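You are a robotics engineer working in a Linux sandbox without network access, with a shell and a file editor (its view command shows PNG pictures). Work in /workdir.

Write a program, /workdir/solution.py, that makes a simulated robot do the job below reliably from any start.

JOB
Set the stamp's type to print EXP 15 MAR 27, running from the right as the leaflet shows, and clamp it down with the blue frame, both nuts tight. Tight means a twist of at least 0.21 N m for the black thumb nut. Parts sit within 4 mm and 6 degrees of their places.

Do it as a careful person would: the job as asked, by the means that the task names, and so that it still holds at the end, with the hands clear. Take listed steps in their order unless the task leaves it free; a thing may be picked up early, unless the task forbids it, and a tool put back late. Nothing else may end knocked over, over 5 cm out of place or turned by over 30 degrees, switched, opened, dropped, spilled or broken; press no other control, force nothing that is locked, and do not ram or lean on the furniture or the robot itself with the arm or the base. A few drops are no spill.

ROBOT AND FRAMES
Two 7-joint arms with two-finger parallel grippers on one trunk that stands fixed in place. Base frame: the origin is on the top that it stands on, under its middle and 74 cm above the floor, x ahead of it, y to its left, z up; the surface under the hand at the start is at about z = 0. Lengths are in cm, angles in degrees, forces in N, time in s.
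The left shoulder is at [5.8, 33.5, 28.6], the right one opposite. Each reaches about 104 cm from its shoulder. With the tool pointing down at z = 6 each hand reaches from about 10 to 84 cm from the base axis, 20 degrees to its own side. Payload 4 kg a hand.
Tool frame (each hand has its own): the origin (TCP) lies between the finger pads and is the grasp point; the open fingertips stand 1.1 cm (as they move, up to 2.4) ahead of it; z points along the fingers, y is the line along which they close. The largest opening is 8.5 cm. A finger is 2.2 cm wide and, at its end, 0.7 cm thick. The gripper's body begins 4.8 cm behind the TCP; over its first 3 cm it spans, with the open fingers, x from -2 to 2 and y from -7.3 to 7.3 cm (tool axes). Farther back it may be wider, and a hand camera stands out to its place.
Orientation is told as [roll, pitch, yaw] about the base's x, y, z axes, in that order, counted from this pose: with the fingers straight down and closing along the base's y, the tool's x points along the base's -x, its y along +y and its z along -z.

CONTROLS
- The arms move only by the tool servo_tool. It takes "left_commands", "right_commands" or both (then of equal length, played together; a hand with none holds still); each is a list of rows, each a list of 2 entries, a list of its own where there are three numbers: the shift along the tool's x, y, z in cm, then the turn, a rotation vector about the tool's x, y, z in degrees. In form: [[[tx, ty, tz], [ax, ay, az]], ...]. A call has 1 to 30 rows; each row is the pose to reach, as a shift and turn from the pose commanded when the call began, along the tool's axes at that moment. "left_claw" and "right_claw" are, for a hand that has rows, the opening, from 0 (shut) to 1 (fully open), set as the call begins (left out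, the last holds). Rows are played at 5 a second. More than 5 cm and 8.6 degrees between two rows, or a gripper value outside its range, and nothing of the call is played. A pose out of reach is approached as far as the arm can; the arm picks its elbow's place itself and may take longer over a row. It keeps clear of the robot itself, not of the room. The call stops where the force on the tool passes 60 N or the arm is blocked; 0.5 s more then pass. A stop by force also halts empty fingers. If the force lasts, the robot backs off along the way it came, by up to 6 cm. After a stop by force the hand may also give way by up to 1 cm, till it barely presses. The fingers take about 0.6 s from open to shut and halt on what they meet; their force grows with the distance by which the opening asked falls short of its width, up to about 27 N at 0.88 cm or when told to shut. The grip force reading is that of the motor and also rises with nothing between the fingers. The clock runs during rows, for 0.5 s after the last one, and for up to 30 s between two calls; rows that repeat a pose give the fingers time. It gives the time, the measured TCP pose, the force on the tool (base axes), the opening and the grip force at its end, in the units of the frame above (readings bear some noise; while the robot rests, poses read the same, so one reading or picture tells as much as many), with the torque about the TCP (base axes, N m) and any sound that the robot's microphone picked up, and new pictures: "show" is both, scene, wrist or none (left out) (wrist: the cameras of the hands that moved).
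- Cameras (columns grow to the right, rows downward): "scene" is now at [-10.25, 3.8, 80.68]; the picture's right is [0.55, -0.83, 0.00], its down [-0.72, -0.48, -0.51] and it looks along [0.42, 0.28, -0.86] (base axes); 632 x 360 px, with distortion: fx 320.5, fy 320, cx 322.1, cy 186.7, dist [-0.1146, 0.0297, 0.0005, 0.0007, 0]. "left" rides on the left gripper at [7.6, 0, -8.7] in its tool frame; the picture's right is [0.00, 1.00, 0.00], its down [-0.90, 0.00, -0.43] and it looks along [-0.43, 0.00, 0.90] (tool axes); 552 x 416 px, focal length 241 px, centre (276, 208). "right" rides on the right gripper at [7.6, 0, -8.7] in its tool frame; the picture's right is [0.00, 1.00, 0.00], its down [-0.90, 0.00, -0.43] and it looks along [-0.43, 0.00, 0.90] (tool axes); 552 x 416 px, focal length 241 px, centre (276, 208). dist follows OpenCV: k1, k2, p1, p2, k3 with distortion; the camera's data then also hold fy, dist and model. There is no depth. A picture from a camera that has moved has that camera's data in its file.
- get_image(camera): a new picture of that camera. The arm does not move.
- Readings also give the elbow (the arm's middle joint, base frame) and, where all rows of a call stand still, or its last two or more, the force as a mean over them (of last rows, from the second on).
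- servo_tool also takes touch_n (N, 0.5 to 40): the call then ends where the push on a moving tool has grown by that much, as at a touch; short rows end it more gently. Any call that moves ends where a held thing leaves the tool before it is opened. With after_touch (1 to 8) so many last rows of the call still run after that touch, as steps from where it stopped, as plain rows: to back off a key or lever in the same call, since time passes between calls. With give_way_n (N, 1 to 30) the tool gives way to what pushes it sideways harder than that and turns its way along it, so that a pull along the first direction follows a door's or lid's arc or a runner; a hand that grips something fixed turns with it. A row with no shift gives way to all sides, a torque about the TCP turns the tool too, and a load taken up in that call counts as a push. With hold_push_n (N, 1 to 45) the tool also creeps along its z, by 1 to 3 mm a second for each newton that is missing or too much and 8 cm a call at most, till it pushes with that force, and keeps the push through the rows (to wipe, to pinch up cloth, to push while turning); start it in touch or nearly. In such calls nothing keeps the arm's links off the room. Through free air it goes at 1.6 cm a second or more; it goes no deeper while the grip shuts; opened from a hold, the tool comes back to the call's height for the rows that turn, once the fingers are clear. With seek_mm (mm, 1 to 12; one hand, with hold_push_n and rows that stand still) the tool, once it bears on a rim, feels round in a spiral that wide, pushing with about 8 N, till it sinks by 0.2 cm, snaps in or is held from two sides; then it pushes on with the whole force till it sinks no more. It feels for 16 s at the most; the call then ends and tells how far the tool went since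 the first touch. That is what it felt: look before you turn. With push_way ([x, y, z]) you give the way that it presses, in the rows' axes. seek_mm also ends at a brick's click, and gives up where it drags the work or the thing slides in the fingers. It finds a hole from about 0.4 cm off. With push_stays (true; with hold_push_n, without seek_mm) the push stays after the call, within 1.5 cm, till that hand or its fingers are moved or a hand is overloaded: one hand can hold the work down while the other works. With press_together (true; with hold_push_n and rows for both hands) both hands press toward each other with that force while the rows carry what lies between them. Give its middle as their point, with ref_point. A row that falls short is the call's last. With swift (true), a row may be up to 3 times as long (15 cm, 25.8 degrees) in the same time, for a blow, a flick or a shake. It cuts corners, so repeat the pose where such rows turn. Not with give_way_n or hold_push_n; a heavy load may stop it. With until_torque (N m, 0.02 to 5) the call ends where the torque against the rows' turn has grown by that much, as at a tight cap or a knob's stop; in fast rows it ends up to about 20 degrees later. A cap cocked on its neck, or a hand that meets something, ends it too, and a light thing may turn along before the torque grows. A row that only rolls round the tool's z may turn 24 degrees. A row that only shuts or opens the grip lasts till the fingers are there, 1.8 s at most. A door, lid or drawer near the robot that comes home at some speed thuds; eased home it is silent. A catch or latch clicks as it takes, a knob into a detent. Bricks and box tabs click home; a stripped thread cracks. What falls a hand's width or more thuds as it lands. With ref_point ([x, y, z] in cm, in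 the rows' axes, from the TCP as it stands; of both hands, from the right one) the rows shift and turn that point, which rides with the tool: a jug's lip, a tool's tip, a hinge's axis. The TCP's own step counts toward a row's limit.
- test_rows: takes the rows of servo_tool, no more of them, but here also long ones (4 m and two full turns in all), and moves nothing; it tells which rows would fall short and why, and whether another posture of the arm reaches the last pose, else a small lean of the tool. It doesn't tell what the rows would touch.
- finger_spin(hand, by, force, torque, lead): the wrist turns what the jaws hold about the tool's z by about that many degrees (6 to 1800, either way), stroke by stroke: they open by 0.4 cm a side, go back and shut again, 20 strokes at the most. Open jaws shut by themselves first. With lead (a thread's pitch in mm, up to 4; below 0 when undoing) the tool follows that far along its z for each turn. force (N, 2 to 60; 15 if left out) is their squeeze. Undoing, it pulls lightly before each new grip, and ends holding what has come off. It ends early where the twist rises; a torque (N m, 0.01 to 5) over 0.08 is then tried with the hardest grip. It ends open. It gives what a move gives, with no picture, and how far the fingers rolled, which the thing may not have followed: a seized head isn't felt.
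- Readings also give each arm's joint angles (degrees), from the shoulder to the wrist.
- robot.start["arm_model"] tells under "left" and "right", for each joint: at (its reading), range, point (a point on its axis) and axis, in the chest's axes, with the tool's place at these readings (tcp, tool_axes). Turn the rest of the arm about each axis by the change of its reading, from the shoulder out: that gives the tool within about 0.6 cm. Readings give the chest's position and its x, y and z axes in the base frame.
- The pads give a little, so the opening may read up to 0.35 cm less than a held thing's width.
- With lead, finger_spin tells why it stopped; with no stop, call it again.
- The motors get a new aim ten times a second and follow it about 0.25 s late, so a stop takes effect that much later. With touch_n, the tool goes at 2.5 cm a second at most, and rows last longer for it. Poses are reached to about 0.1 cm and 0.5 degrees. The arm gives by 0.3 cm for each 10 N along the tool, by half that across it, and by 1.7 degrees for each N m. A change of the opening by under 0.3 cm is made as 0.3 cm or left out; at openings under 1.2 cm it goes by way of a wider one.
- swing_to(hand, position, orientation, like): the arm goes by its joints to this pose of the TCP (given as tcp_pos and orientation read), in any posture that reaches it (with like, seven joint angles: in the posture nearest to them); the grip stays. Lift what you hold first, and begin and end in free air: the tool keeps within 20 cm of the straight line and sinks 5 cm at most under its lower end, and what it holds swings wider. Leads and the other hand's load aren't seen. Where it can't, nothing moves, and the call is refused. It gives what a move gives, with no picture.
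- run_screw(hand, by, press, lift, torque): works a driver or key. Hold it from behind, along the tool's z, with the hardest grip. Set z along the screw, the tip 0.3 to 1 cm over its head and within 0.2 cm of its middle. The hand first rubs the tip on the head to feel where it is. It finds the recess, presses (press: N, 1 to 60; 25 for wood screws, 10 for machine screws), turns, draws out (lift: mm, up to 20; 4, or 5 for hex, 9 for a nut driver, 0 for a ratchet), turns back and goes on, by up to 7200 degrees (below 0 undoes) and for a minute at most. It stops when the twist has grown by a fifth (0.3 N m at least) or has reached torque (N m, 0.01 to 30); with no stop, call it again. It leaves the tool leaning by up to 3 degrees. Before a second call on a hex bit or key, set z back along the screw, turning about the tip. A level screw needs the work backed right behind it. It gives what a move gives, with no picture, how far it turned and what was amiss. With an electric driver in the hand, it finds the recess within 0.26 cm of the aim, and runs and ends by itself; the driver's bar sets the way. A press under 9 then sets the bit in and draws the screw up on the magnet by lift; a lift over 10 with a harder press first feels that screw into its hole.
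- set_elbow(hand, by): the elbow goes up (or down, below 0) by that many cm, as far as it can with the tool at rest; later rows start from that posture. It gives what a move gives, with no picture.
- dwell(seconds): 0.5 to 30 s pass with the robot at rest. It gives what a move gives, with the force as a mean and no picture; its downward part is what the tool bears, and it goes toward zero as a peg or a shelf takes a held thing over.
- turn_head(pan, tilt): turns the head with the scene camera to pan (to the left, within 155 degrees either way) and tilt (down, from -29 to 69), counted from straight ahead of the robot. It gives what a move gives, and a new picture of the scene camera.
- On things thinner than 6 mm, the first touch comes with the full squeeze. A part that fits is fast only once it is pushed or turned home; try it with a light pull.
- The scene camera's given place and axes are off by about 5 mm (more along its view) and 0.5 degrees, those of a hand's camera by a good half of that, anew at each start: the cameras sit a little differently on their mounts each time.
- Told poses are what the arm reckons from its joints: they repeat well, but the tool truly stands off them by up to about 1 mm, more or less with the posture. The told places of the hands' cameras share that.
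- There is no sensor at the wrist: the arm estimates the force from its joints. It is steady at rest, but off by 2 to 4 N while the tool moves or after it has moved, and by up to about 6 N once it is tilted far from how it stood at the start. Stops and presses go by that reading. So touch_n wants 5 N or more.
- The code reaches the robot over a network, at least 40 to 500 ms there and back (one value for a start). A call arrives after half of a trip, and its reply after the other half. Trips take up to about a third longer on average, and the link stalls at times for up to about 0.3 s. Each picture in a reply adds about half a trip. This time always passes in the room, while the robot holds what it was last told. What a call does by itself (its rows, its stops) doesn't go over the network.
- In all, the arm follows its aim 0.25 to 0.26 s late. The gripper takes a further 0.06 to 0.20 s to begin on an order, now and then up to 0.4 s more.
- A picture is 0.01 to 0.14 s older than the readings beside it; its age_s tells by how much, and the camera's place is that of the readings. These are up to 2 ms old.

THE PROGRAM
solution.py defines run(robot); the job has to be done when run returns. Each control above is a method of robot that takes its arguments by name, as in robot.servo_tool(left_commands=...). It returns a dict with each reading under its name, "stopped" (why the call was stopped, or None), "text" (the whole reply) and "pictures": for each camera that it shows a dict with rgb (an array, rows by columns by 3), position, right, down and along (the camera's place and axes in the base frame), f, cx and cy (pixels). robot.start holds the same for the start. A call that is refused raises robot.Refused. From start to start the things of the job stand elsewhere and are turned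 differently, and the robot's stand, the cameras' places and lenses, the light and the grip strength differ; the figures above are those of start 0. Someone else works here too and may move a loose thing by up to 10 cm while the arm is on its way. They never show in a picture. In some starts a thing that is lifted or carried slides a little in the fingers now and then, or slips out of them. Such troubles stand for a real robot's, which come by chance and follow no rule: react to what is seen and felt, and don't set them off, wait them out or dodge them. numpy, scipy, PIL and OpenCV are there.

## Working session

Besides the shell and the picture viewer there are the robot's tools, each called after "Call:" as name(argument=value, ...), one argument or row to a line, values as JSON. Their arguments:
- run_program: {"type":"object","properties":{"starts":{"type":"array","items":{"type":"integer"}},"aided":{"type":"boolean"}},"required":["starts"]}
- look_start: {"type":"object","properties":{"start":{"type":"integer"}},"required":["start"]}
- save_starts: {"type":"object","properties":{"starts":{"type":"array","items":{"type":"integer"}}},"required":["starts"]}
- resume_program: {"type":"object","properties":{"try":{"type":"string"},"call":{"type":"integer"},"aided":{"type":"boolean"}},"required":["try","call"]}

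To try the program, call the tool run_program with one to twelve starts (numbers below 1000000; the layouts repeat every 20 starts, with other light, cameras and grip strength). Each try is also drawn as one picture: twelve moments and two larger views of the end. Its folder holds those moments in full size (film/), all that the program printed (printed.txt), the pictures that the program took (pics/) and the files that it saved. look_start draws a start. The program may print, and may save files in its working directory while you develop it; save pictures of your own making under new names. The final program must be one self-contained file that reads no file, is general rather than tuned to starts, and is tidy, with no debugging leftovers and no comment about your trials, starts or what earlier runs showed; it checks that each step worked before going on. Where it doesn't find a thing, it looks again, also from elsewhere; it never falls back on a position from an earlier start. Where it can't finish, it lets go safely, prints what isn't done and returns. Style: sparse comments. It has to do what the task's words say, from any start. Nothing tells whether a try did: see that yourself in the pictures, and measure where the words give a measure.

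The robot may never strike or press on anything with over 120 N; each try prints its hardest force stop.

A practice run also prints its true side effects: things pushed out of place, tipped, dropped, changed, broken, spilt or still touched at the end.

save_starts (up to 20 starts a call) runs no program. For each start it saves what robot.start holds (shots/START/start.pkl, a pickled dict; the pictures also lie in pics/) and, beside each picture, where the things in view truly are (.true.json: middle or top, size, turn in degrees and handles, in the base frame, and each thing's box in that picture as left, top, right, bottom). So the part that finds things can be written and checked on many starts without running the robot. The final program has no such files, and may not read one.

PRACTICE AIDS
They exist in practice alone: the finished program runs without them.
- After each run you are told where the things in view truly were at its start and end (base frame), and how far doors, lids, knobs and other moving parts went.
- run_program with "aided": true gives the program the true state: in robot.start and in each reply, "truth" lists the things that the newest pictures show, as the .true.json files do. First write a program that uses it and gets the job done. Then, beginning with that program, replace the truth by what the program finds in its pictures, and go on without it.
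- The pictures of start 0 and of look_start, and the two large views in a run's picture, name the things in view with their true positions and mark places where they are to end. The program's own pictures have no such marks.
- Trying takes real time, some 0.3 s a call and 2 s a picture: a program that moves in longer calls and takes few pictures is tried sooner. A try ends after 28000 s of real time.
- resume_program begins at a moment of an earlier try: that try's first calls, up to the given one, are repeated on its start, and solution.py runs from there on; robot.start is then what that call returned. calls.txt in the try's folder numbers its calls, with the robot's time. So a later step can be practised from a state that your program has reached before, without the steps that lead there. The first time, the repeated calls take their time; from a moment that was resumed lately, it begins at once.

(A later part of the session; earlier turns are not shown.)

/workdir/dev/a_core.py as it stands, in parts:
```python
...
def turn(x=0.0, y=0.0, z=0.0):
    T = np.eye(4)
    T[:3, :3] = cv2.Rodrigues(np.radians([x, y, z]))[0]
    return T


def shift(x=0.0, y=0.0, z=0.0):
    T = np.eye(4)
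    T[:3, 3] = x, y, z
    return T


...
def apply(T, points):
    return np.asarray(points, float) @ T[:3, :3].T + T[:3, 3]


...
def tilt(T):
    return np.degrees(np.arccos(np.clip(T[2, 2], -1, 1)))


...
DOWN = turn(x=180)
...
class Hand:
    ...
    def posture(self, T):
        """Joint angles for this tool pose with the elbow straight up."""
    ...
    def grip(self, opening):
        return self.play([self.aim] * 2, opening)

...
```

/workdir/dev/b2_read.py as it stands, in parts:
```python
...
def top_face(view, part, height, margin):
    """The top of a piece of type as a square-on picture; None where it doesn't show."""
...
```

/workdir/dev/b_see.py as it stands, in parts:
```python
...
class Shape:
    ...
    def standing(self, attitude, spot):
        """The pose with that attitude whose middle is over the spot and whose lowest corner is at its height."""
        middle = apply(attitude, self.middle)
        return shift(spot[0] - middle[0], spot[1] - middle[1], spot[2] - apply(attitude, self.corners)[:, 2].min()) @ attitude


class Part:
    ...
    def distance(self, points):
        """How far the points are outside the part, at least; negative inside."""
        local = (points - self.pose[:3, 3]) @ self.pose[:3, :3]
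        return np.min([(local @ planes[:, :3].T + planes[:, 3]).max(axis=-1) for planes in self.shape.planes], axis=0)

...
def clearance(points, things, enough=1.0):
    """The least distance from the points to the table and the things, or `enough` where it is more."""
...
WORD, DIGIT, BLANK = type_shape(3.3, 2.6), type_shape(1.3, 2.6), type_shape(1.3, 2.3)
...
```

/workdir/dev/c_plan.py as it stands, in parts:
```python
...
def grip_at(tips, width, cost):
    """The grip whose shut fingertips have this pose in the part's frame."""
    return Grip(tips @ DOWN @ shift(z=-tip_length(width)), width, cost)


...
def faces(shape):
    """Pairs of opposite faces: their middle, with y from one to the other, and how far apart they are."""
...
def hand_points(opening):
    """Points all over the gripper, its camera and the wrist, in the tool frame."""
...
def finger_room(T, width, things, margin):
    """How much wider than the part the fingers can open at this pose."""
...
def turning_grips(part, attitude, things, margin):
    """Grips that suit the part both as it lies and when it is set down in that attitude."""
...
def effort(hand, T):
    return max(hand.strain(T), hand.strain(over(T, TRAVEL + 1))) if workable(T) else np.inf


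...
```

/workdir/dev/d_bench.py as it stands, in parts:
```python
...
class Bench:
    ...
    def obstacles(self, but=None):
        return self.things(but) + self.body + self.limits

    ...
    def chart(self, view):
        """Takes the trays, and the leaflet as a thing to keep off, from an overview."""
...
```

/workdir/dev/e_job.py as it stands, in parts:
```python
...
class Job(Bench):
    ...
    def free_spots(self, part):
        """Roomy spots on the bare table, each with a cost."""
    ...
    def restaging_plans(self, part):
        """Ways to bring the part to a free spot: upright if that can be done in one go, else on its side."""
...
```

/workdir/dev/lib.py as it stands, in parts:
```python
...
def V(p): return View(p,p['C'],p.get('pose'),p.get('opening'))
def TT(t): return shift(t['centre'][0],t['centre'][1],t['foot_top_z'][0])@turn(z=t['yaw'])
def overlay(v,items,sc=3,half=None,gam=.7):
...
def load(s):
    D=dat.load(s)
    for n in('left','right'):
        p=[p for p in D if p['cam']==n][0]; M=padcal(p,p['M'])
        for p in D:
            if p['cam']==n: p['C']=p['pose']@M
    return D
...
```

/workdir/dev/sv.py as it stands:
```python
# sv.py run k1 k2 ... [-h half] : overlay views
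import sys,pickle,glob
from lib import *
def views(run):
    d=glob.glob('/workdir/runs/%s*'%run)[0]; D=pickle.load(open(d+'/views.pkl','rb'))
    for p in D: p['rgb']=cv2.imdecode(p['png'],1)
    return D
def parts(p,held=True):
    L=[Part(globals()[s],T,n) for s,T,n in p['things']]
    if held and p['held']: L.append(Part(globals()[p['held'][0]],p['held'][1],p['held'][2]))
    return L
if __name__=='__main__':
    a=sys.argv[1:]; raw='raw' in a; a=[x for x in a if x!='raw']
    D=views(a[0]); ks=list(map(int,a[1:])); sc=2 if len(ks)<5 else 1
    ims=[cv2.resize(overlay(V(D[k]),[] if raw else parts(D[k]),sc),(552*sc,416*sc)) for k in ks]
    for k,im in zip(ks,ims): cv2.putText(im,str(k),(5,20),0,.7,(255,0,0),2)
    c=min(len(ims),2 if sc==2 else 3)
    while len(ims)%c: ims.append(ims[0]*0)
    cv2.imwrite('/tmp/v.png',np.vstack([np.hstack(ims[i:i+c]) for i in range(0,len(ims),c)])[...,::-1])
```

Call:
run_program(
  starts=[0,1,4,15],
  aided=true,
)

```text
start 0: the program ran to its end; ended at 885 s after 295 calls; force stops 0; side effects: none; picture: runs/018_start0/film.png
truly, at the start (base frame, cm): type holder middle [25.0, 15.8, 2.4], turned -90.0 degrees; expiry type middle [32.8, 41.3, 2.0], turned -90.0 degrees; blank type middle [21.2, 41.3, 1.8], turned -90.0 degrees; one type middle [27.0, 38.9, 2.0], turned -90.0 degrees; march type middle [32.8, 34.9, 2.0], turned -90.0 degrees; two type middle [27.0, 34.1, 2.0], turned -90.0 degrees; seven type middle [27.0, 48.5, 2.0], turned -90.0 degrees; clamp frame middle [24.2, -6.2, 2.1], turned -13.0 degrees; black thumb nut middle [18.3, -11.7, 1.3], turned 167.0 degrees; black thumb nut middle [27.0, -13.7, 1.3], turned 167.0 degrees; date stamp leaflet middle [55.6, 15.7, 13.3],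 turned -87.0 degrees; clamp tray middle [23.6, -8.6, 0.9], turned -103.0 degrees; april type middle [32.8, 47.7, 2.0], turned -90.0 degrees; four type middle [27.0, 43.7, 2.0], turned -90.0 degrees; type tray middle [27.0, 41.3, 0.6], turned -90.0 degrees; eight type middle [21.2, 35.8, 2.0], turned -90.0 degrees
truly, at the end (base frame, cm): type holder middle [25.0, 15.8, 2.4], turned -90.0 degrees; expiry type middle [25.0, 10.8, 2.8], turned -90.0 degrees; blank type middle [25.0, 13.1, 2.6], turned -90.0 degrees; one type middle [25.0, 14.4, 2.8], turned -90.0 degrees; five type middle [25.0, 15.7, 2.8], turned -90.0 degrees; march type middle [25.0, 18.0, 2.8], turned -90.0 degrees; two type middle [25.1, 20.3, 2.8], turned -90.0 degrees; seven type middle [25.1, 21.6, 2.8], turned -90.0 degrees; clamp frame middle [25.0, 15.8, 2.8], turned 90.0 degrees; black thumb nut middle [25.1, 25.8, 3.8], turned 147.0 degrees; black thumb nut middle [25.0, 5.8, 3.8], turned 137.0 degrees
Done: the type is set for EXP 15 MAR 27 and clamped, both nuts tight.

start 1: the program ran to its end; ended at 789 s after 280 calls; force stops 0; side effects: none; picture: runs/018_start1/film.png
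truly, at the start (base frame, cm): type holder middle [25.0, -4.2, 2.4], turned -90.0 degrees; expiry type middle [35.2, 23.0, 2.0], turned -90.0 degrees; blank type middle [23.6, 23.1, 1.8], turned -90.0 degrees; one type middle [29.4, 20.6, 2.0], turned -90.0 degrees; five type middle [23.6, 28.6, 2.0], turned -90.0 degrees; march type middle [35.2, 16.6, 2.0], turned -90.0 degrees; two type middle [29.4, 15.8, 2.0], turned -90.0 degrees; seven type middle [29.4, 30.2, 2.0], turned -90.0 degrees; clamp frame middle [27.4, -26.7, 2.1], turned 1.0 degrees; black thumb nut middle [23.0, -33.5, 1.3], turned -179.0 degrees; black thumb nut middle [32.0, -33.3, 1.3], turned -179.0 degrees; date stamp leaflet middle [57.9, -9.1, 13.3], turned -91.0 degrees; clamp tray middle [27.4, -29.2, 0.9], turned -89.0 degrees; april type middle [35.2, 29.4, 2.0], turned -90.0 degrees; four type middle [29.4, 25.4, 2.0], turned -90.0 degrees; type tray middle [29.4, 23.0, 0.6], turned -90.0 degrees
truly, at the end (base frame, cm): type holder middle [25.0, -4.2, 2.4], turned -90.0 degrees; expiry type middle [24.9, -9.2, 2.8], turned -90.0 degrees; blank type middle [24.9, -6.9, 2.6], turned -90.0 degrees; one type middle [24.9, -5.6, 2.8], turned -90.0 degrees; five type middle [25.0, -4.3, 2.8], turned -90.0 degrees; march type middle [24.9, -2.0, 2.8], turned -90.0 degrees; two type middle [24.9, 0.3, 2.8], turned -90.0 degrees; seven type middle [25.0, 1.7, 2.8], turned -90.0 degrees; clamp frame middle [25.0, -4.3, 2.8], turned -90.0 degrees; black thumb nut middle [24.9, -14.2, 3.8], turned 141.0 degrees; black thumb nut middle [25.0, 5.8, 3.8], turned -74.0 degrees
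Done: the type is set for EXP 15 MAR 27 and clamped, both nuts tight.

start 4: the program ran to its end; ended at 326 s after 217 calls; force stops 0; side effects: none; picture: runs/018_start4/film.png
truly, at the start (base frame, cm): type holder middle [21.5, -10.7, 2.4], turned -178.0 degrees; expiry type middle [35.8, 23.6, 2.0], turned -86.0 degrees; blank type middle [24.2, 22.9, 1.8], turned -86.0 degrees; one type middle [30.2, 20.9, 2.0], turned -86.0 degrees; five type middle [23.9, 28.4, 2.0], turned -86.0 degrees; march type middle [36.2, 17.3, 2.0], turned -86.0 degrees; two type middle [30.5, 16.1, 2.0], turned -86.0 degrees; seven type middle [29.5, 30.4, 2.0], turned -86.0 degrees; clamp frame middle [27.4, -25.3, 2.1], turned -5.0 degrees; black thumb nut middle [22.4, -31.6, 1.3], turned 175.0 degrees; black thumb nut middle [31.4, -32.3, 1.3], turned 175.0 degrees; date stamp leaflet middle [56.3, 1.1, 13.3], turned -94.0 degrees; four type middle [29.8, 25.7, 2.0], turned -86.0 degrees; april type middle [35.4, 30.0, 2.0], turned -86.0 degrees; type tray middle [30.0, 23.3, 0.6], turned -86.0 degrees; eight type middle [24.6, 17.4, 2.0], turned -86.0 degrees
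truly, at the end (base frame, cm): type holder middle [21.5, -10.7, 2.4], turned -178.0 degrees; expiry type middle [16.5, -10.8, 2.8], turned -178.0 degrees; blank type middle [18.8, -10.7, 2.6], turned -179.0 degrees; one type middle [30.2, 20.9, 2.0], turned -86.0 degrees; five type middle [23.9, 28.4, 2.0], turned -86.0 degrees; march type middle [36.2, 17.3, 2.0], turned -86.0 degrees; two type middle [30.5, 16.1, 2.0], turned -86.0 degrees; seven type middle [29.5, 30.4, 2.0], turned -86.0 degrees; clamp frame middle [27.4, -25.3, 2.1], turned -5.0 degrees; black thumb nut middle [22.4, -31.6, 1.3], turned 175.0 degrees; black thumb nut middle [31.4, -32.3, 1.3], turned 175.0 degrees
Stopped at setting the type blank: it isn't to be found. Not done: setting the type blank, setting the type 1, setting the type 5, setting the type MAR, setting the type 2, setting the type 7, laying the frame on, putting the right nut on, tightening the right nut, putting the left nut on, tightening the left nut, checking the stamp, tidying the spare type.

start 15: the program ran to its end; ended at 646 s after 364 calls; force stops 0; side effects: none; picture: runs/018_start15/film.png
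truly, at the start (base frame, cm): type holder middle [21.7, -3.0, 2.4], turned -172.0 degrees; expiry type middle [27.8, 31.3, 2.0], turned -90.0 degrees; blank type middle [16.2, 31.3, 1.8], turned -90.0 degrees; one type middle [22.0, 28.9, 2.0], turned -90.0 degrees; five type middle [16.2, 36.8, 2.0], turned -90.0 degrees; march type middle [27.8, 24.9, 2.0], turned -90.0 degrees; two type middle [22.0, 24.1, 2.0], turned -90.0 degrees; seven type middle [22.0, 38.5, 2.0], turned -90.0 degrees; clamp frame middle [23.1, -16.1, 2.1], turned 2.0 degrees; black thumb nut middle [18.8, -22.9, 1.3], turned -178.0 degrees; black thumb nut middle [27.8, -22.7, 1.3], turned -178.0 degrees; date stamp leaflet middle [52.0, 0.8, 13.3], turned -94.0 degrees; april type middle [27.8, 37.7, 2.0], turned -90.0 degrees; four type middle [22.0, 33.7, 2.0], turned -90.0 degrees; type tray middle [22.0, 31.3, 0.6], turned -90.0 degrees; clamp tray middle [23.2, -18.6, 0.9], turned -88.0 degrees
truly, at the end (base frame, cm): type holder middle [21.7, -3.0, 2.4], turned -172.0 degrees; expiry type middle [16.8, -3.7, 2.8], turned -172.0 degrees; blank type middle [19.0, -3.3, 2.6], turned -172.0 degrees; one type middle [20.3, -3.1, 2.8], turned -171.0 degrees; five type middle [21.6, -3.0, 2.8], turned -172.0 degrees; march type middle [22.0, 7.3, 1.7], turned -150.0 degrees; two type middle [22.0, 24.1, 2.0], turned -90.0 degrees; seven type middle [22.0, 38.5, 2.0], turned -90.0 degrees; clamp frame middle [23.1, -16.1, 2.1], turned 2.0 degrees; black thumb nut middle [18.8, -22.9, 1.3], turned -178.0 degrees; black thumb nut middle [27.8, -22.7, 1.3], turned -178.0 degrees
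Stopped at setting the type MAR: it went wrong too often. Not done: setting the type MAR, setting the type 2, setting the type 7, laying the frame on, putting the right nut on, tightening the right nut, putting the left nut on, tightening the left nut, checking the stamp, tidying the spare type.
```

```bash
cd /workdir/runs; sed -n '/STEP laying/,$p' 018_start1/log.txt | grep -v '^  T' | sed -E 's/ J\[[^]]*\] E\[[^]]*\]//' | grep -E '^  \*|finge|cpu' | cut -c1-260
```

```text
  * STEP laying the frame on
  * tray blue [27.34 -29.02 0.90] 0.02 0.41
  * blob [27.20 -26.81 1.80] 96.26 (None [27.31 -26.74 2.05] 1.32 0.00) 1.13
  * plan frame left lean 0.00 0.00 width 4.00 6.80 cost 0.00
  * confirm frame frame [27.36 -26.68 2.05] [0.05 0.06 0.00] 0.50 1.16
  * gripped 4.00 4.00 [-0.06 -0.08 -0.07]
  * holder [25.02 -4.28 -0.16] -90.00 0.82
  * frame in hand [-0.03 0.01 -0.28] [-0.36 -0.32 0.16] 0.71
  * lowered frame [-0.04 0.01 0.16] [1.10 -0.40 2.60]
  * holder [25.10 -4.14 0.05] -89.65 0.82
  * frame seat [0.91 0.85 0.78 0.86 0.80 0.73 0.79 0.73 0.65]
  * STEP putting the right nut on
  * tray blue [27.29 -29.21 0.90] 1.78 0.64
  * blob [32.12 -33.26 1.80] 5.94 (None [32.09 -33.26 1.30] 169.33 0.00) 1.10
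  * blob [23.15 -33.53 1.80] 6.23 (None [23.12 -33.55 1.30] 149.21 0.00) 1.07
  * blob [38.16 -25.90 1.80] 12.60 (None [41.74 -26.21 1.90] 124.79 0.00) 0.41
  * blob [12.65 -31.61 1.80] 33.79 (None [13.05 -31.67 1.90] 149.18 0.00) 0.43
  * plan nut left lean 0.00 0.00 width 2.75 5.55 cost 0
  * confirm nut nut [23.06 -33.53 1.30] [-0.06 0.02 0.00] 0.00 1.09
  * gripped 0.00 2.75 [-0.02 0.04 -0.05]
  * mishap
  * holder [25.07 -4.10 0.09] -89.66 0.83
  * tray blue [27.68 -29.21 0.90] 1.84 0.71
  * confirm nut nut [32.06 -33.24 1.30] [-0.03 0.02 0.00] 0.00 1.04
  * blob [31.14 -28.75 1.80] 6.53 (None [31.16 -28.73 1.30] 80.70 0.00) 1.02
  * blob [12.08 -31.83 1.80] 28.60 (None [12.15 -31.91 0.70] 153.33 0.00) 0.32
  * blob [40.63 -28.94 1.80] 3.97 (None [40.87 -27.25 1.30] -8.10 0.00) 0.17
  * plan nut left lean 0.00 0.00 width 2.75 5.55 cost 0
  * confirm nut nut [31.19 -28.75 1.30] [0.03 -0.03 0.00] 0.00 1.05
  * gripped 2.67 2.75 [0.02 -0.01 -0.05]
  * holder [24.96 -4.09 -0.03] -89.58 0.86
  * lowered nut [-0.07 0.05 -0.01] [-0.60 -2.60 2.40]
  * holder [24.98 -4.12 -0.02] -89.66 0.81
  * nut height [10.05 -0.02 3.53] 1.08
  * STEP tightening the right nut
  * holder [24.97 -4.10 0.00] -89.56 0.82
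  * nut height [10.07 -0.06 3.55] 1.11
#219 375s finge l [24.91, -14.22, 6.07] [0.9, 0.4, -89.4] F[0.6, 0.7, 1.7] o4.16 by=1800 orque=0.2   ['fingers rolled: 930.0', 'strokes: 6']
#221 447s finge l [24.9, -14.22, 5.88] [0.1, -0.2, -89.5] F[0.7, -1.3, 1.2] o4.12 by=1800 orque=0.2   ['fingers rolled: 900.0', 'strokes: 6']
#223 488s finge l [24.91, -14.19, 5.96] [0.0, 0.1, -42.3] F[2.0, -2.8, 1.0] o3.92 by=1800 orque=0.2  the twist at the wrist rose to the torque asked for ['fingers rolled: 333.0', 'strokes: 4']
#224 500s finge l [24.92, -14.19, 5.95] [0.0, 0.0, -56.5] F[0.8, -0.4, 1.7] o3.92 by=60 orque=0.35  the twist at the wrist rose to the torque asked for ['fingers rolled: 1.0', 'strokes: 2']
#225 517s finge l [24.96, -14.24, 5.92] [0.0, -0.1, -60.9] F[1.8, -1.8, 1.9] o3.92 by=60 orque=0.35  the twist at the wrist rose to the torque asked for ['fingers rolled: 1.0', 'strokes: 2']
  * holder [24.96 -4.09 0.02] -89.75 0.79
  * nut height [10.08 -0.05 2.97] 1.09
  * STEP putting the left nut on
  * plan nut right lean 0.00 0.00 width 2.75 5.55 cost 0
  * confirm nut nut [32.00 -33.28 1.30] [-0.06 -0.04 0.00] 0.00 1.05
  * gripped 2.72 2.75 [-0.01 -0.00 0.02]
  * holder [24.98 -4.35 0.01] -90.42 0.78
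  * lowered nut [-0.07 0.02 -0.04] [-3.70 1.20 0.20]
  * holder [24.98 -4.33 0.03] -90.47 0.79
  * nut height [-10.05 -0.01 3.66] 1.11
  * STEP tightening the left nut
  * holder [24.99 -4.36 0.06] -90.61 0.82
  * nut height [-10.04 -0.05 3.63] 1.11
#263 634s finge r [25.0, 5.77, 6.3] [0.3, 0.0, 39.5] F[-0.1, 0.1, -0.9] o4.00 by=1800 orque=0.2   ['fingers rolled: 920.0', 'strokes: 6']
#265 707s finge r [24.97, 5.73, 6.16] [0.9, 0.3, 39.2] F[-2.2, -0.5, 0.7] o3.92 by=1800 orque=0.2   ['fingers rolled: 900.0', 'strokes: 6']
#267 748s finge r [24.93, 5.84, 6.0] [0.3, 0.4, 97.2] F[-0.4, 0.6, 0.9] o3.92 by=1800 orque=0.2  the twist at the wrist rose to the torque asked for ['fingers rolled: 333.0', 'strokes: 4']
#268 760s finge r [24.95, 5.89, 6.0] [0.2, 0.4, 86.2] F[-0.6, -0.2, -1.3] o3.92 by=60 orque=0.35  the twist at the wrist rose to the torque asked for ['fingers rolled: 1.0', 'strokes: 2']
#269 771s finge r [24.99, 5.9, 6.0] [0.2, 0.3, 84.0] F[-0.7, -0.9, 0.8] o3.92 by=60 orque=0.35  the twist at the wrist rose to the torque asked for ['fingers rolled: 1.0', 'strokes: 2']
  * holder [24.96 -4.33 0.08] -90.60 0.85
  * nut height [-10.07 -0.04 3.09] 1.11
  * STEP checking the stamp
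  * holder [25.03 -4.41 0.11] -90.32 0.84
  * frame seat [0.84 0.81 0.75 0.77 0.73 0.67 0.67 0.64 0.57]
  * read EXP EXP 0.78
  * read blank blank 0.76
  * read 1 1 0.91
  * read 5 5 0.81
  * read MAR MAR 0.78
  * read 2 2 0.84
  * read 7 7 0.90
  * STEP tidying the spare type
cpu 14 real 784
```

```bash
cd /workdir/runs; sed -n '/STEP setting the type blank/,$p' 018_start4/log.txt | grep -v '^#' | head -32 | cut -c1-200; echo; sed -n '/STEP setting the type MAR/,$p' 018_start15/log.txt | grep -v '^#' | head -60 | cut -c1-200
```

```text
  * STEP setting the type blank
  * plan blank right lean 0.00 0.00 width 1.60 4.40 cost 0
  * confirm blank blank [24.20 22.83 1.75] [0.01 -0.02 0.00] 2.51 1.10
  T blank type [24.2, 22.8, 1.8] -89.0 1
  * gripped 1.61 1.60 [0.04 -0.01 0.01]
  T blank type [24.2, 22.9, 7.1] -89.0 1
  T blank type [18.9, -10.7, 7.2] -179.0 1
  T blank type [18.9, -10.7, 7.1] -179.0 1
  * holder [21.45 -10.66 -0.09] -178.09 0.76
  T blank type [18.8, -10.7, 5.8] -179.0 1
  T blank type [19.1, -10.7, 5.8] -179.0 1
  T blank type [19.0, -10.7, 4.0] -179.0 1
  T blank type [19.1, -10.7, 2.6] -179.0 0
  * lowered blank [0.01 0.01 0.12] [-1.10 -2.80 3.70]
  T blank type [18.8, -10.7, 2.6] -179.0 0
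  * holder [21.44 -10.67 -0.10] -177.90 0.77
  * confirm blank None [18.74 -10.74 2.45] [0.05 0.03 0.00] 0.19 0.90
  * holder [21.46 -10.69 -0.04] -177.85 0.75
  * blob [19.14 -11.19 1.80] 2.15 (4 [18.74 -10.71 2.60] 3.14 0.00) 1.03
  * tray brass [29.29 23.59 0.60] -176.10 0.52
  * confirm 7 7 [29.47 30.40 1.90] [-0.02 -0.00 0.00] 0.14 1.37
  * confirm 5 5 [23.79 28.34 1.90] [-0.05 0.01 0.00] 2.13 1.19
  * confirm 1 1 [30.08 20.84 1.90] [-0.02 -0.01 0.00] 0.49 1.32
  * confirm MAR MAR [36.11 17.23 1.90] [-0.04 -0.02 0.00] 0.48 1.09
  * confirm 2 2 [30.42 16.05 1.90] [-0.02 -0.00 0.00] 2.98 1.18
  * confirm 8 8 [24.51 17.35 1.90] [-0.04 -0.02 0.00] 179.17 1.11
  * blob [29.90 25.51 1.80] 4.39 (4 [29.79 25.61 1.90] -86.46 0.00) 1.33
  * tray brass [29.97 23.39 0.60] -86.99 0.59
  * confirm 5 5 [23.81 28.30 1.90] [0.02 -0.05 0.00] 1.38 1.12
  * confirm 1 1 [30.10 20.82 1.90] [0.02 -0.02 0.00] 1.32 1.30
  * confirm MAR MAR [36.16 17.21 1.90] [0.05 -0.02 0.00] 0.02 1.14
  * confirm 2 2 [30.40 16.02 1.90] [-0.02 -0.03 0.00] 3.15 1.07

  * STEP setting the type MAR
  * plan MAR right lean 0.00 0.00 width 1.60 4.40 cost 0
  * confirm MAR MAR [27.71 24.88 1.90] [-0.01 0.03 0.00] 0.32 1.08
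  T march type [27.8, 24.9, 2.0] -91.0 0
  * gripped 1.61 1.60 [0.02 0.05 0.02]
  T march type [27.8, 24.8, 7.3] -91.0 0
  T march type [28.3, 13.7, 1.0] -130.0 102
  * SLIP MAR [25.92 11.13 7.31]
  * mishap
  * holder [21.69 -3.01 -0.09] -171.49 0.65
  * confirm 8 8 [16.17 25.76 1.90] [0.11 -0.02 0.00] 0.81 1.24
  * blob [28.28 13.79 1.80] 9.70 (None [28.18 13.75 1.05] 50.79 102.09) 1.08
  * inspect 3 (None [28.22 13.74 1.05] 50.93 102.09) 1.05
  * plan None left lean 46.26 45.00 width 2.60 5.40 cost 14.71
  * confirm None None [28.23 13.69 1.05] [0.02 -0.05 0.00] 1.16 1.12
  T march type [28.2, 13.8, 1.0] -130.0 101
  * gripped 2.75 2.60 [0.04 -0.05 -0.06]
  T march type [28.2, 13.8, 6.9] -129.0 102
  T march type [27.8, 9.7, 7.5] -128.0 94
  T march type [27.9, 9.5, 7.5] -58.0 90
  T march type [27.8, 9.6, 4.0] -62.0 90
  T march type [27.8, 9.6, 3.0] -62.0 90
  T march type [27.8, 9.5, 1.7] -63.0 90
  * lowered None [-0.27 0.04 -0.00] [-0.90 0.80 3.30]
  T march type [27.8, 9.6, 1.7] -150.0 90
  * confirm None None [27.87 9.65 1.65] [-0.13 0.41 0.00] 0.01 1.11
  * plan None left lean 0.00 0.00 width 2.60 5.40 cost 0.00
  * confirm None None [27.88 9.62 1.65] [0.01 -0.02 0.00] 0.05 1.08
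  T march type [27.9, 9.6, 1.7] 15.0 90
  * gripped 2.75 2.60 [0.00 -0.02 -0.05]
  T march type [27.9, 9.6, 7.7] 11.0 90
  T march type [22.0, 7.2, 7.7] 12.0 90
  T march type [22.0, 7.3, 4.2] 7.0 90
  T march type [22.1, 7.2, 3.3] 7.0 90
  T march type [22.0, 7.2, 1.7] 6.0 90
  * lowered None [-0.07 0.00 0.02] [0.90 -1.10 0.30]
  T march type [22.0, 7.2, 1.7] -150.0 90
  * confirm None None [22.08 7.24 1.65] [0.08 0.01 0.00] 0.26 1.10
  * plan None left lean 0.00 0.00 width 2.60 5.40 cost 0.00
  * confirm None None [22.09 7.25 1.65] [0.01 0.00 0.00] 0.20 1.08
  T march type [22.1, 7.2, 1.7] 29.0 90
  * gripped 2.75 2.60 [0.00 -0.02 -0.00]
  T march type [22.0, 7.3, 7.6] 30.0 90
  T march type [22.0, 7.3, 7.6] 103.0 90
  T march type [22.0, 7.3, 4.2] 109.0 90
  T march type [22.0, 7.2, 3.3] 105.0 90
  T march type [22.0, 7.2, 1.7] 103.0 90
  * lowered None [-0.04 -0.02 0.00] [-1.10 0.50 1.60]
  T march type [22.1, 7.2, 1.7] -150.0 90
  * confirm None None [22.10 7.29 1.65] [0.10 0.06 0.00] 0.40 1.08
  * plan None left lean 0.00 0.00 width 2.60 5.40 cost 0.00
  * confirm None None [22.08 7.29 1.65] [-0.01 -0.01 0.00] 0.05 1.10
  T march type [22.1, 7.3, 1.7] -152.0 90
  * gripped 2.75 2.60 [-0.01 0.02 0.02]
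  T march type [22.1, 7.2, 7.7] -152.0 90
  T march type [22.0, 7.2, 7.6] -134.0 91
  T march type [22.0, 7.3, 4.2] -155.0 90
  T march type [22.0, 7.2, 3.3] -155.0 90
  T march type [22.0, 7.2, 1.7] -153.0 90
  * lowered None [-0.04 0.04 -0.01] [-2.00 0.90 -0.60]
```

```bash
cd /workdir/dev; ls ../shots | head -30 | tr '\n' ' '; grep -n -B1 -A0 'confirm blank None' ../runs/018_start4/log.txt | head -3; grep -n 'LOOK' ../runs/018_start4/log.txt | sed -n '5,8p' | cut -c1-60,130-; grep -n -A3 'LOOK' ../runs/018_start15/log.txt | grep -B1 'confirm None' | head -8 | cut -c1-200; cat > y1.py <<'E'
import sys,time
from sv import *
import pickle
class R:
    def __init__(s,k): s.start=pickle.load(open('/workdir/shots/%d/start.pkl'%k,'rb'))
def job_at(run,k,layout):
    D=views(run); p=D[k]; j=Job(R(layout)); P=parts(p,False)
    j.trays={'brass':P[0],'blue':P[1]}; j.holder=P[2]; j.loose=P[3:]; j.hand=j.hands[0]
    return j,D
if __name__=='__main__':
    j,D=job_at('018_start15',int(sys.argv[1]),15)
    part=[p for p in j.loose if p.name is None][0]; print(part.centre,tilt(part.pose))
    things=j.obstacles(but=part)
    g=turning_grips(part,np.eye(4),things,0.1); print(len(g),'grips')
    for x in g: 
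        T=part.pose@x.pose; print(x.width,round(x.cost,1),round(tilt(T@DOWN)),round(tilt(x.pose@DOWN)),[round(effort(h,T),1) for h in j.hands],[np.round(h.posture(T)) for h in j.hands][0])
    print(j.free_spots(part))
E
```

```text
0 1 10 11 12 13 14 15 16 17 18 19 2 3 4 5 6 7 8 9 119-  * holder [21.44 -10.67 -0.10] -177.90 0.77
120:  * confirm blank None [18.74 -10.74 2.45] [0.05 0.03 0.00] 0.19 0.90
49:#23 47s servo r [30.38, 32.84, 11.05] [0.0, -0.1, -120.3] LOOK7  
53:#27 53s servo r [35.83, 23.49, 8.61] [-0.2, 0.0, -87.5] FLOOK8  
66:#35 67s servo r [16.68, -10.75, 9.91] [0.2, 0.0, -177.8]   LOOK9  
83:#43 79s servo r [16.46, -10.86, 9.21] [0.3, -0.3, -178.2]69]  LOOK10  
290:#170 328s servo l [28.75, 11.74, 8.66] [-16.6, 43.9, -140.8] F[-0.2, -0.9, 0.9] o5.39 J[74, 45, 2, 110, 33, 65, -143] E[14, 5, 58]  LOOK29  
291-  * confirm None None [28.23 13.69 1.05] [0.02 -0.05 0.00] 1.16 1.12
--
315:#184 356s servo l [29.04, 7.44, 9.24] [-0.4, -45.2, 120.4] F[-1.4, -1.4, 1.4] o4.40 J[34, 60, -35, 81, 25, 95, -16] E[36, 13, 50]  LOOK30  
316-  * confirm None None [27.87 9.65 1.65] [-0.13 0.41 0.00] 0.01 1.11
--
319:#188 363s servo l [27.87, 9.65, 8.78] [-0.1, -0.2, 119.9] F[-0.8, -0.1, 0.4] o5.39 J[15, 31, -43, 126, 36, 36, -24] E[27, 28, 65]  LOOK31  
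320-  * confirm None None [27.88 9.62 1.65] [0.01 -0.02 0.00] 0.05 1.08
```

```bash
cd /workdir/dev; python y1.py 29; python y1.py 31; grep LOOK ../runs/018_start4/log.txt | sed -n 11,12p | grep -o 'LOOK.*'; python - <<'E'
from sv import *
D=views('018_start4'); ims=[]
for k in (11,13):
    v=V(D[k]); P=parts(D[k]); t=D[k]['truth']['blank type']; b=Part(BLANK,TT(t))
    ims+= [overlay(v,[b],6,40)[:, :], cv2.resize(np.uint8(np.clip(top_face(v,b,2.3,0.2),0,255)),(480,480),interpolation=0)[...,None].repeat(3,2)]
    f=top_face(v,b,2.3,-0.3); print(f.std()/f.mean(),f.mean())
cv2.imwrite('/tmp/v.png',cv2.resize(np.hstack(ims)[...,::-1],None,fx=.7,fy=.7))
E
```

```text
[28.215 13.739  1.055] 102.0947570770121
2 grips
3.3 14.6 57 45 [inf, np.float64(2.5)] [ 40.  68.   0.  76.  -1.  93. 179.]
3.3 12.2 42 60 [np.float64(0.0), np.float64(0.8)] [40. 56.  0. 92. -1. 74. -1.]
[(array([22.   ,  7.235,  0.   ]), np.float64(1.5359763845633354)), (array([28.   ,  9.235,  0.   ]), np.float64(1.6124661532108555)), (array([34.   ,  9.235,  0.   ]), np.float64(1.7529179463631226)), (array([16.   ,  7.235,  0.   ]), np.float64(1.777811792077287)), (array([24.   , 13.235,  0.   ]), np.float64(2.1993785357592084)), (array([38.   , 13.235,  0.   ]), np.float64(2.4759653851468415)), (array([18.   , 13.235,  0.   ]), np.float64(2.4974457540363266)), (array([30.   , 15.235,  0.   ]), np.float64(4.1246696464718235)), (array([38.   , 19.235,  0.   ]), np.float64(4.766666963181698)), (array([38.   ,  5.235,  0.   ]), np.float64(5.1310156224911845))]
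[27.875  9.649  1.65 ] 90.0
0 grips
[(array([22.   ,  7.235,  0.   ]), np.float64(1.4080121405931185)), (array([28.   ,  9.235,  0.   ]), np.float64(1.4467217089845843)), (array([16.   ,  7.235,  0.   ]), np.float64(1.6938902871507535)), (array([34.   ,  9.235,  0.   ]), np.float64(1.6976079292903714)), (array([24.   , 13.235,  0.   ]), np.float64(2.255489145498944)), (array([18.   , 13.235,  0.   ]), np.float64(2.5137326361601318)), (array([38.   , 13.235,  0.   ]), np.float64(2.5254688637673643)), (array([30.   , 15.235,  0.   ]), np.float64(4.309337325492194)), (array([38.   , 19.235,  0.   ]), np.float64(4.904421691733589)), (array([38.   ,  5.235,  0.   ]), np.float64(5.037488545052662))]
LOOK13  
LOOK14  
0.013439629 177.51842
0.16633788 160.14873
```

View /tmp/v.png

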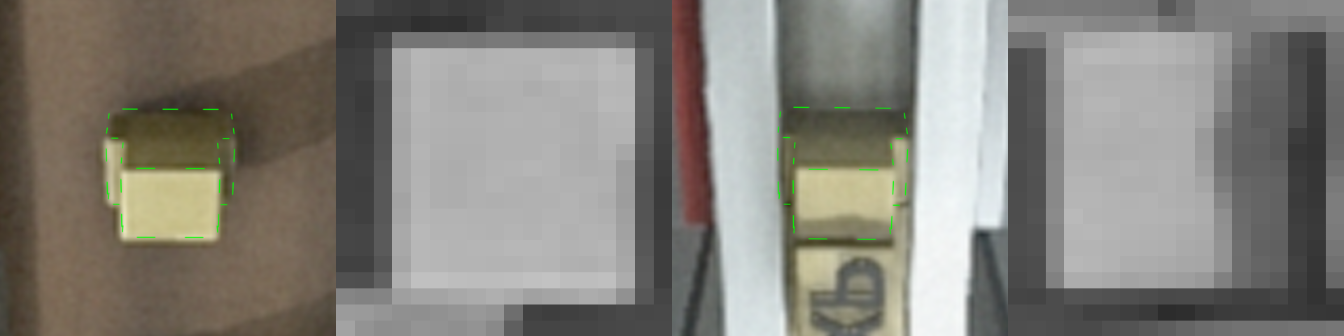

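```bash
cd /workdir/dev; cat > y2.py <<'E'
from y1 import *
j,D=job_at('018_start15',31,15)
part=[p for p in j.loose if p.name is None][0]; things=j.obstacles(but=part); shape=part.shape
print(part.pose)
own,set_down=[Part(shape, shift(z=50))], shape.standing(np.eye(4),(0,0,0))
for (face,width),lean in product(faces(shape)[:2],np.arange(0,360,7.5)):
    centred=face@turn(y=lean); ends=[pose@centred@DOWN for pose in (part.pose,set_down)]
    if not all(map(workable,ends)): continue
    shut=hand_points(round(width+.3,1))
    for depth,side in ((0.5,0),(0,0),(-.2,.5),(-.2,-.5)):
        g=grip_at(centred@shift(side,0,-depth),width,0)
        print(width,lean,depth,side,round(apply(set_down@g.pose,shut)[:,2].min(),2),round(clearance(apply(own[0].pose@g.pose,shut),own),2),round(apply(part.pose@g.pose,shut)[:,2].min(),2),finger_room(part.pose@g.pose,width,things,.1))
E
python y2.py | head -40
```

```text
[[-0.     0.5   -0.866 29.001]
 [-0.    -0.866 -0.5   10.298]
 [-1.     0.     0.     1.65 ]
 [ 0.     0.     0.     1.   ]]
1.6 300.0 0.5 0 0.7 -0.15 0.67 0.0
1.6 300.0 0 0 0.95 -0.15 1.11 0.0
1.6 300.0 -0.2 0.5 1.48 0.15 1.03 0.0
1.6 300.0 -0.2 -0.5 0.62 -0.15 1.53 0.0
1.6 307.5 0.5 0 0.73 -0.15 0.59 0.0
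1.6 307.5 0 0 1.03 -0.15 0.99 0.0
1.6 307.5 -0.2 0.5 1.55 0.15 0.84 0.0
1.6 307.5 -0.2 -0.5 0.76 -0.15 1.45 0.0
1.6 315.0 0.5 0 0.77 -0.15 0.52 0.0
1.6 315.0 0 0 1.13 -0.07 0.88 0.0
1.6 315.0 -0.2 0.5 1.62 0.15 0.67 0.0
1.6 315.0 -0.2 -0.5 0.92 -0.15 1.37 0.0
1.6 322.5 0.5 0 0.84 -0.15 -1.31 0.0
1.6 322.5 0 0 1.24 0.04 -1.0 0.0
1.6 322.5 -0.2 0.5 1.7 0.15 -1.28 0.0
1.6 322.5 -0.2 -0.5 1.09 -0.11 -0.49 0.0
1.6 330.0 0.5 0 0.92 -0.15 -3.1 0.0
1.6 330.0 0 0 1.36 0.15 -2.85 0.0
1.6 330.0 -0.2 0.5 1.78 0.15 -3.18 0.0
1.6 330.0 -0.2 -0.5 1.28 0.08 -2.31 0.0
2.2 300.0 0.5 0 -0.59 0.15 0.68 0.0
2.2 300.0 0 0 -0.34 0.15 1.11 0.0
2.2 300.0 -0.2 0.5 0.19 0.15 1.04 0.0
2.2 300.0 -0.2 -0.5 -0.68 0.15 1.54 0.0
2.2 307.5 0.5 0 -0.57 0.15 0.6 0.0
2.2 307.5 0 0 -0.26 0.15 0.99 0.0
2.2 307.5 -0.2 0.5 0.26 0.15 0.85 0.0
2.2 307.5 -0.2 -0.5 -0.54 0.15 1.46 0.0
2.2 315.0 0.5 0 -0.52 0.15 0.51 0.0
2.2 315.0 0 0 -0.17 0.15 0.87 0.0
2.2 315.0 -0.2 0.5 0.33 0.15 0.65 0.0
2.2 315.0 -0.2 -0.5 -0.38 0.15 1.36 0.0
2.2 322.5 0.5 0 -0.45 0.15 -1.32 0.0
2.2 322.5 0 0 -0.06 0.15 -1.02 0.0
2.2 322.5 -0.2 0.5 0.41 0.15 -1.29 0.0
2.2 322.5 -0.2 -0.5 -0.2 0.15 -0.5 0.0
```

```bash
cd /workdir/dev; cat >> y2.py <<'E'
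g=grip_at(faces(shape)[0][0]@turn(y=315)@shift(.5,0,.2),1.6,0)
P=apply(part.pose@g.pose,hand_points(1.9))
for t in things: print('>',t.name,t.centre,round(t.distance(P).min(),2))
E
python y2.py | grep '>'
```

```text
> None [21.727 30.924  0.6  ] 9.34
> None [ 22.826 -18.765   0.9  ] 7.41
> None [21.688 -3.006  2.31 ] -0.64
> EXP [16.694 -3.753  2.61 ] 0.33
> blank [18.968 -3.413  2.46 ] 1.1
> 1 [20.254 -3.221  2.61 ] 1.51
> 5 [21.54  -3.028  2.61 ] 1.51
> 4 [21.937 33.687  1.9  ] 20.97
> 7 [22.007 38.479  1.9  ] 25.73
> APR [27.773 37.648  1.9  ] 24.08
> 2 [21.894 24.061  1.9  ] 11.18
> 8 [16.166 25.764  1.9  ] 13.01
> None [ 0.  0. 40.] -6.29
> None [ 6.   33.02 17.  ] 18.31
> None [  6.   -32.98  17.  ] 15.93
```

```bash
cd /workdir/dev; cat > y3.py <<'E'
from y1 import *
j,D=job_at('018_start15',29,15)
sv=V(D[2]); print(j.chart(sv), [ (l.shape.corners.min(0),l.shape.corners.max(0)) for l in j.limits][:1]); 
P=parts(D[29],False); j.trays={'brass':P[0],'blue':P[1]}
part=[p for p in j.loose if p.name is None][0]; things=j.obstacles(but=part); shape=part.shape
t=time.time()
for k,plan in zip(range(3),j.restaging_plans(part)): print(plan.hand.name,plan.grip.width,tilt(plan.goal),plan.goal[:3,3],time.time()-t)
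for g in turning_grips(part,np.eye(4),things,0.1): print(g.cost, finger_room(part.pose@g.pose,g.width,things,.1))
print(len(turning_grips(part,np.eye(4),[],0.1)))
E
python y3.py
```

```text
True [(array([ 39.792, -23.334,  -1.   ]), array([80.   , 25.302, 28.   ]))]
left 2.6 90.0 [29.126  9.885  1.65 ] 0.3515653610229492
left 2.6 90.0 [21.35   8.361  1.65 ] 0.3678309917449951
left 2.6 90.0 [15.35   8.361  1.65 ] 0.38637542724609375
2
```

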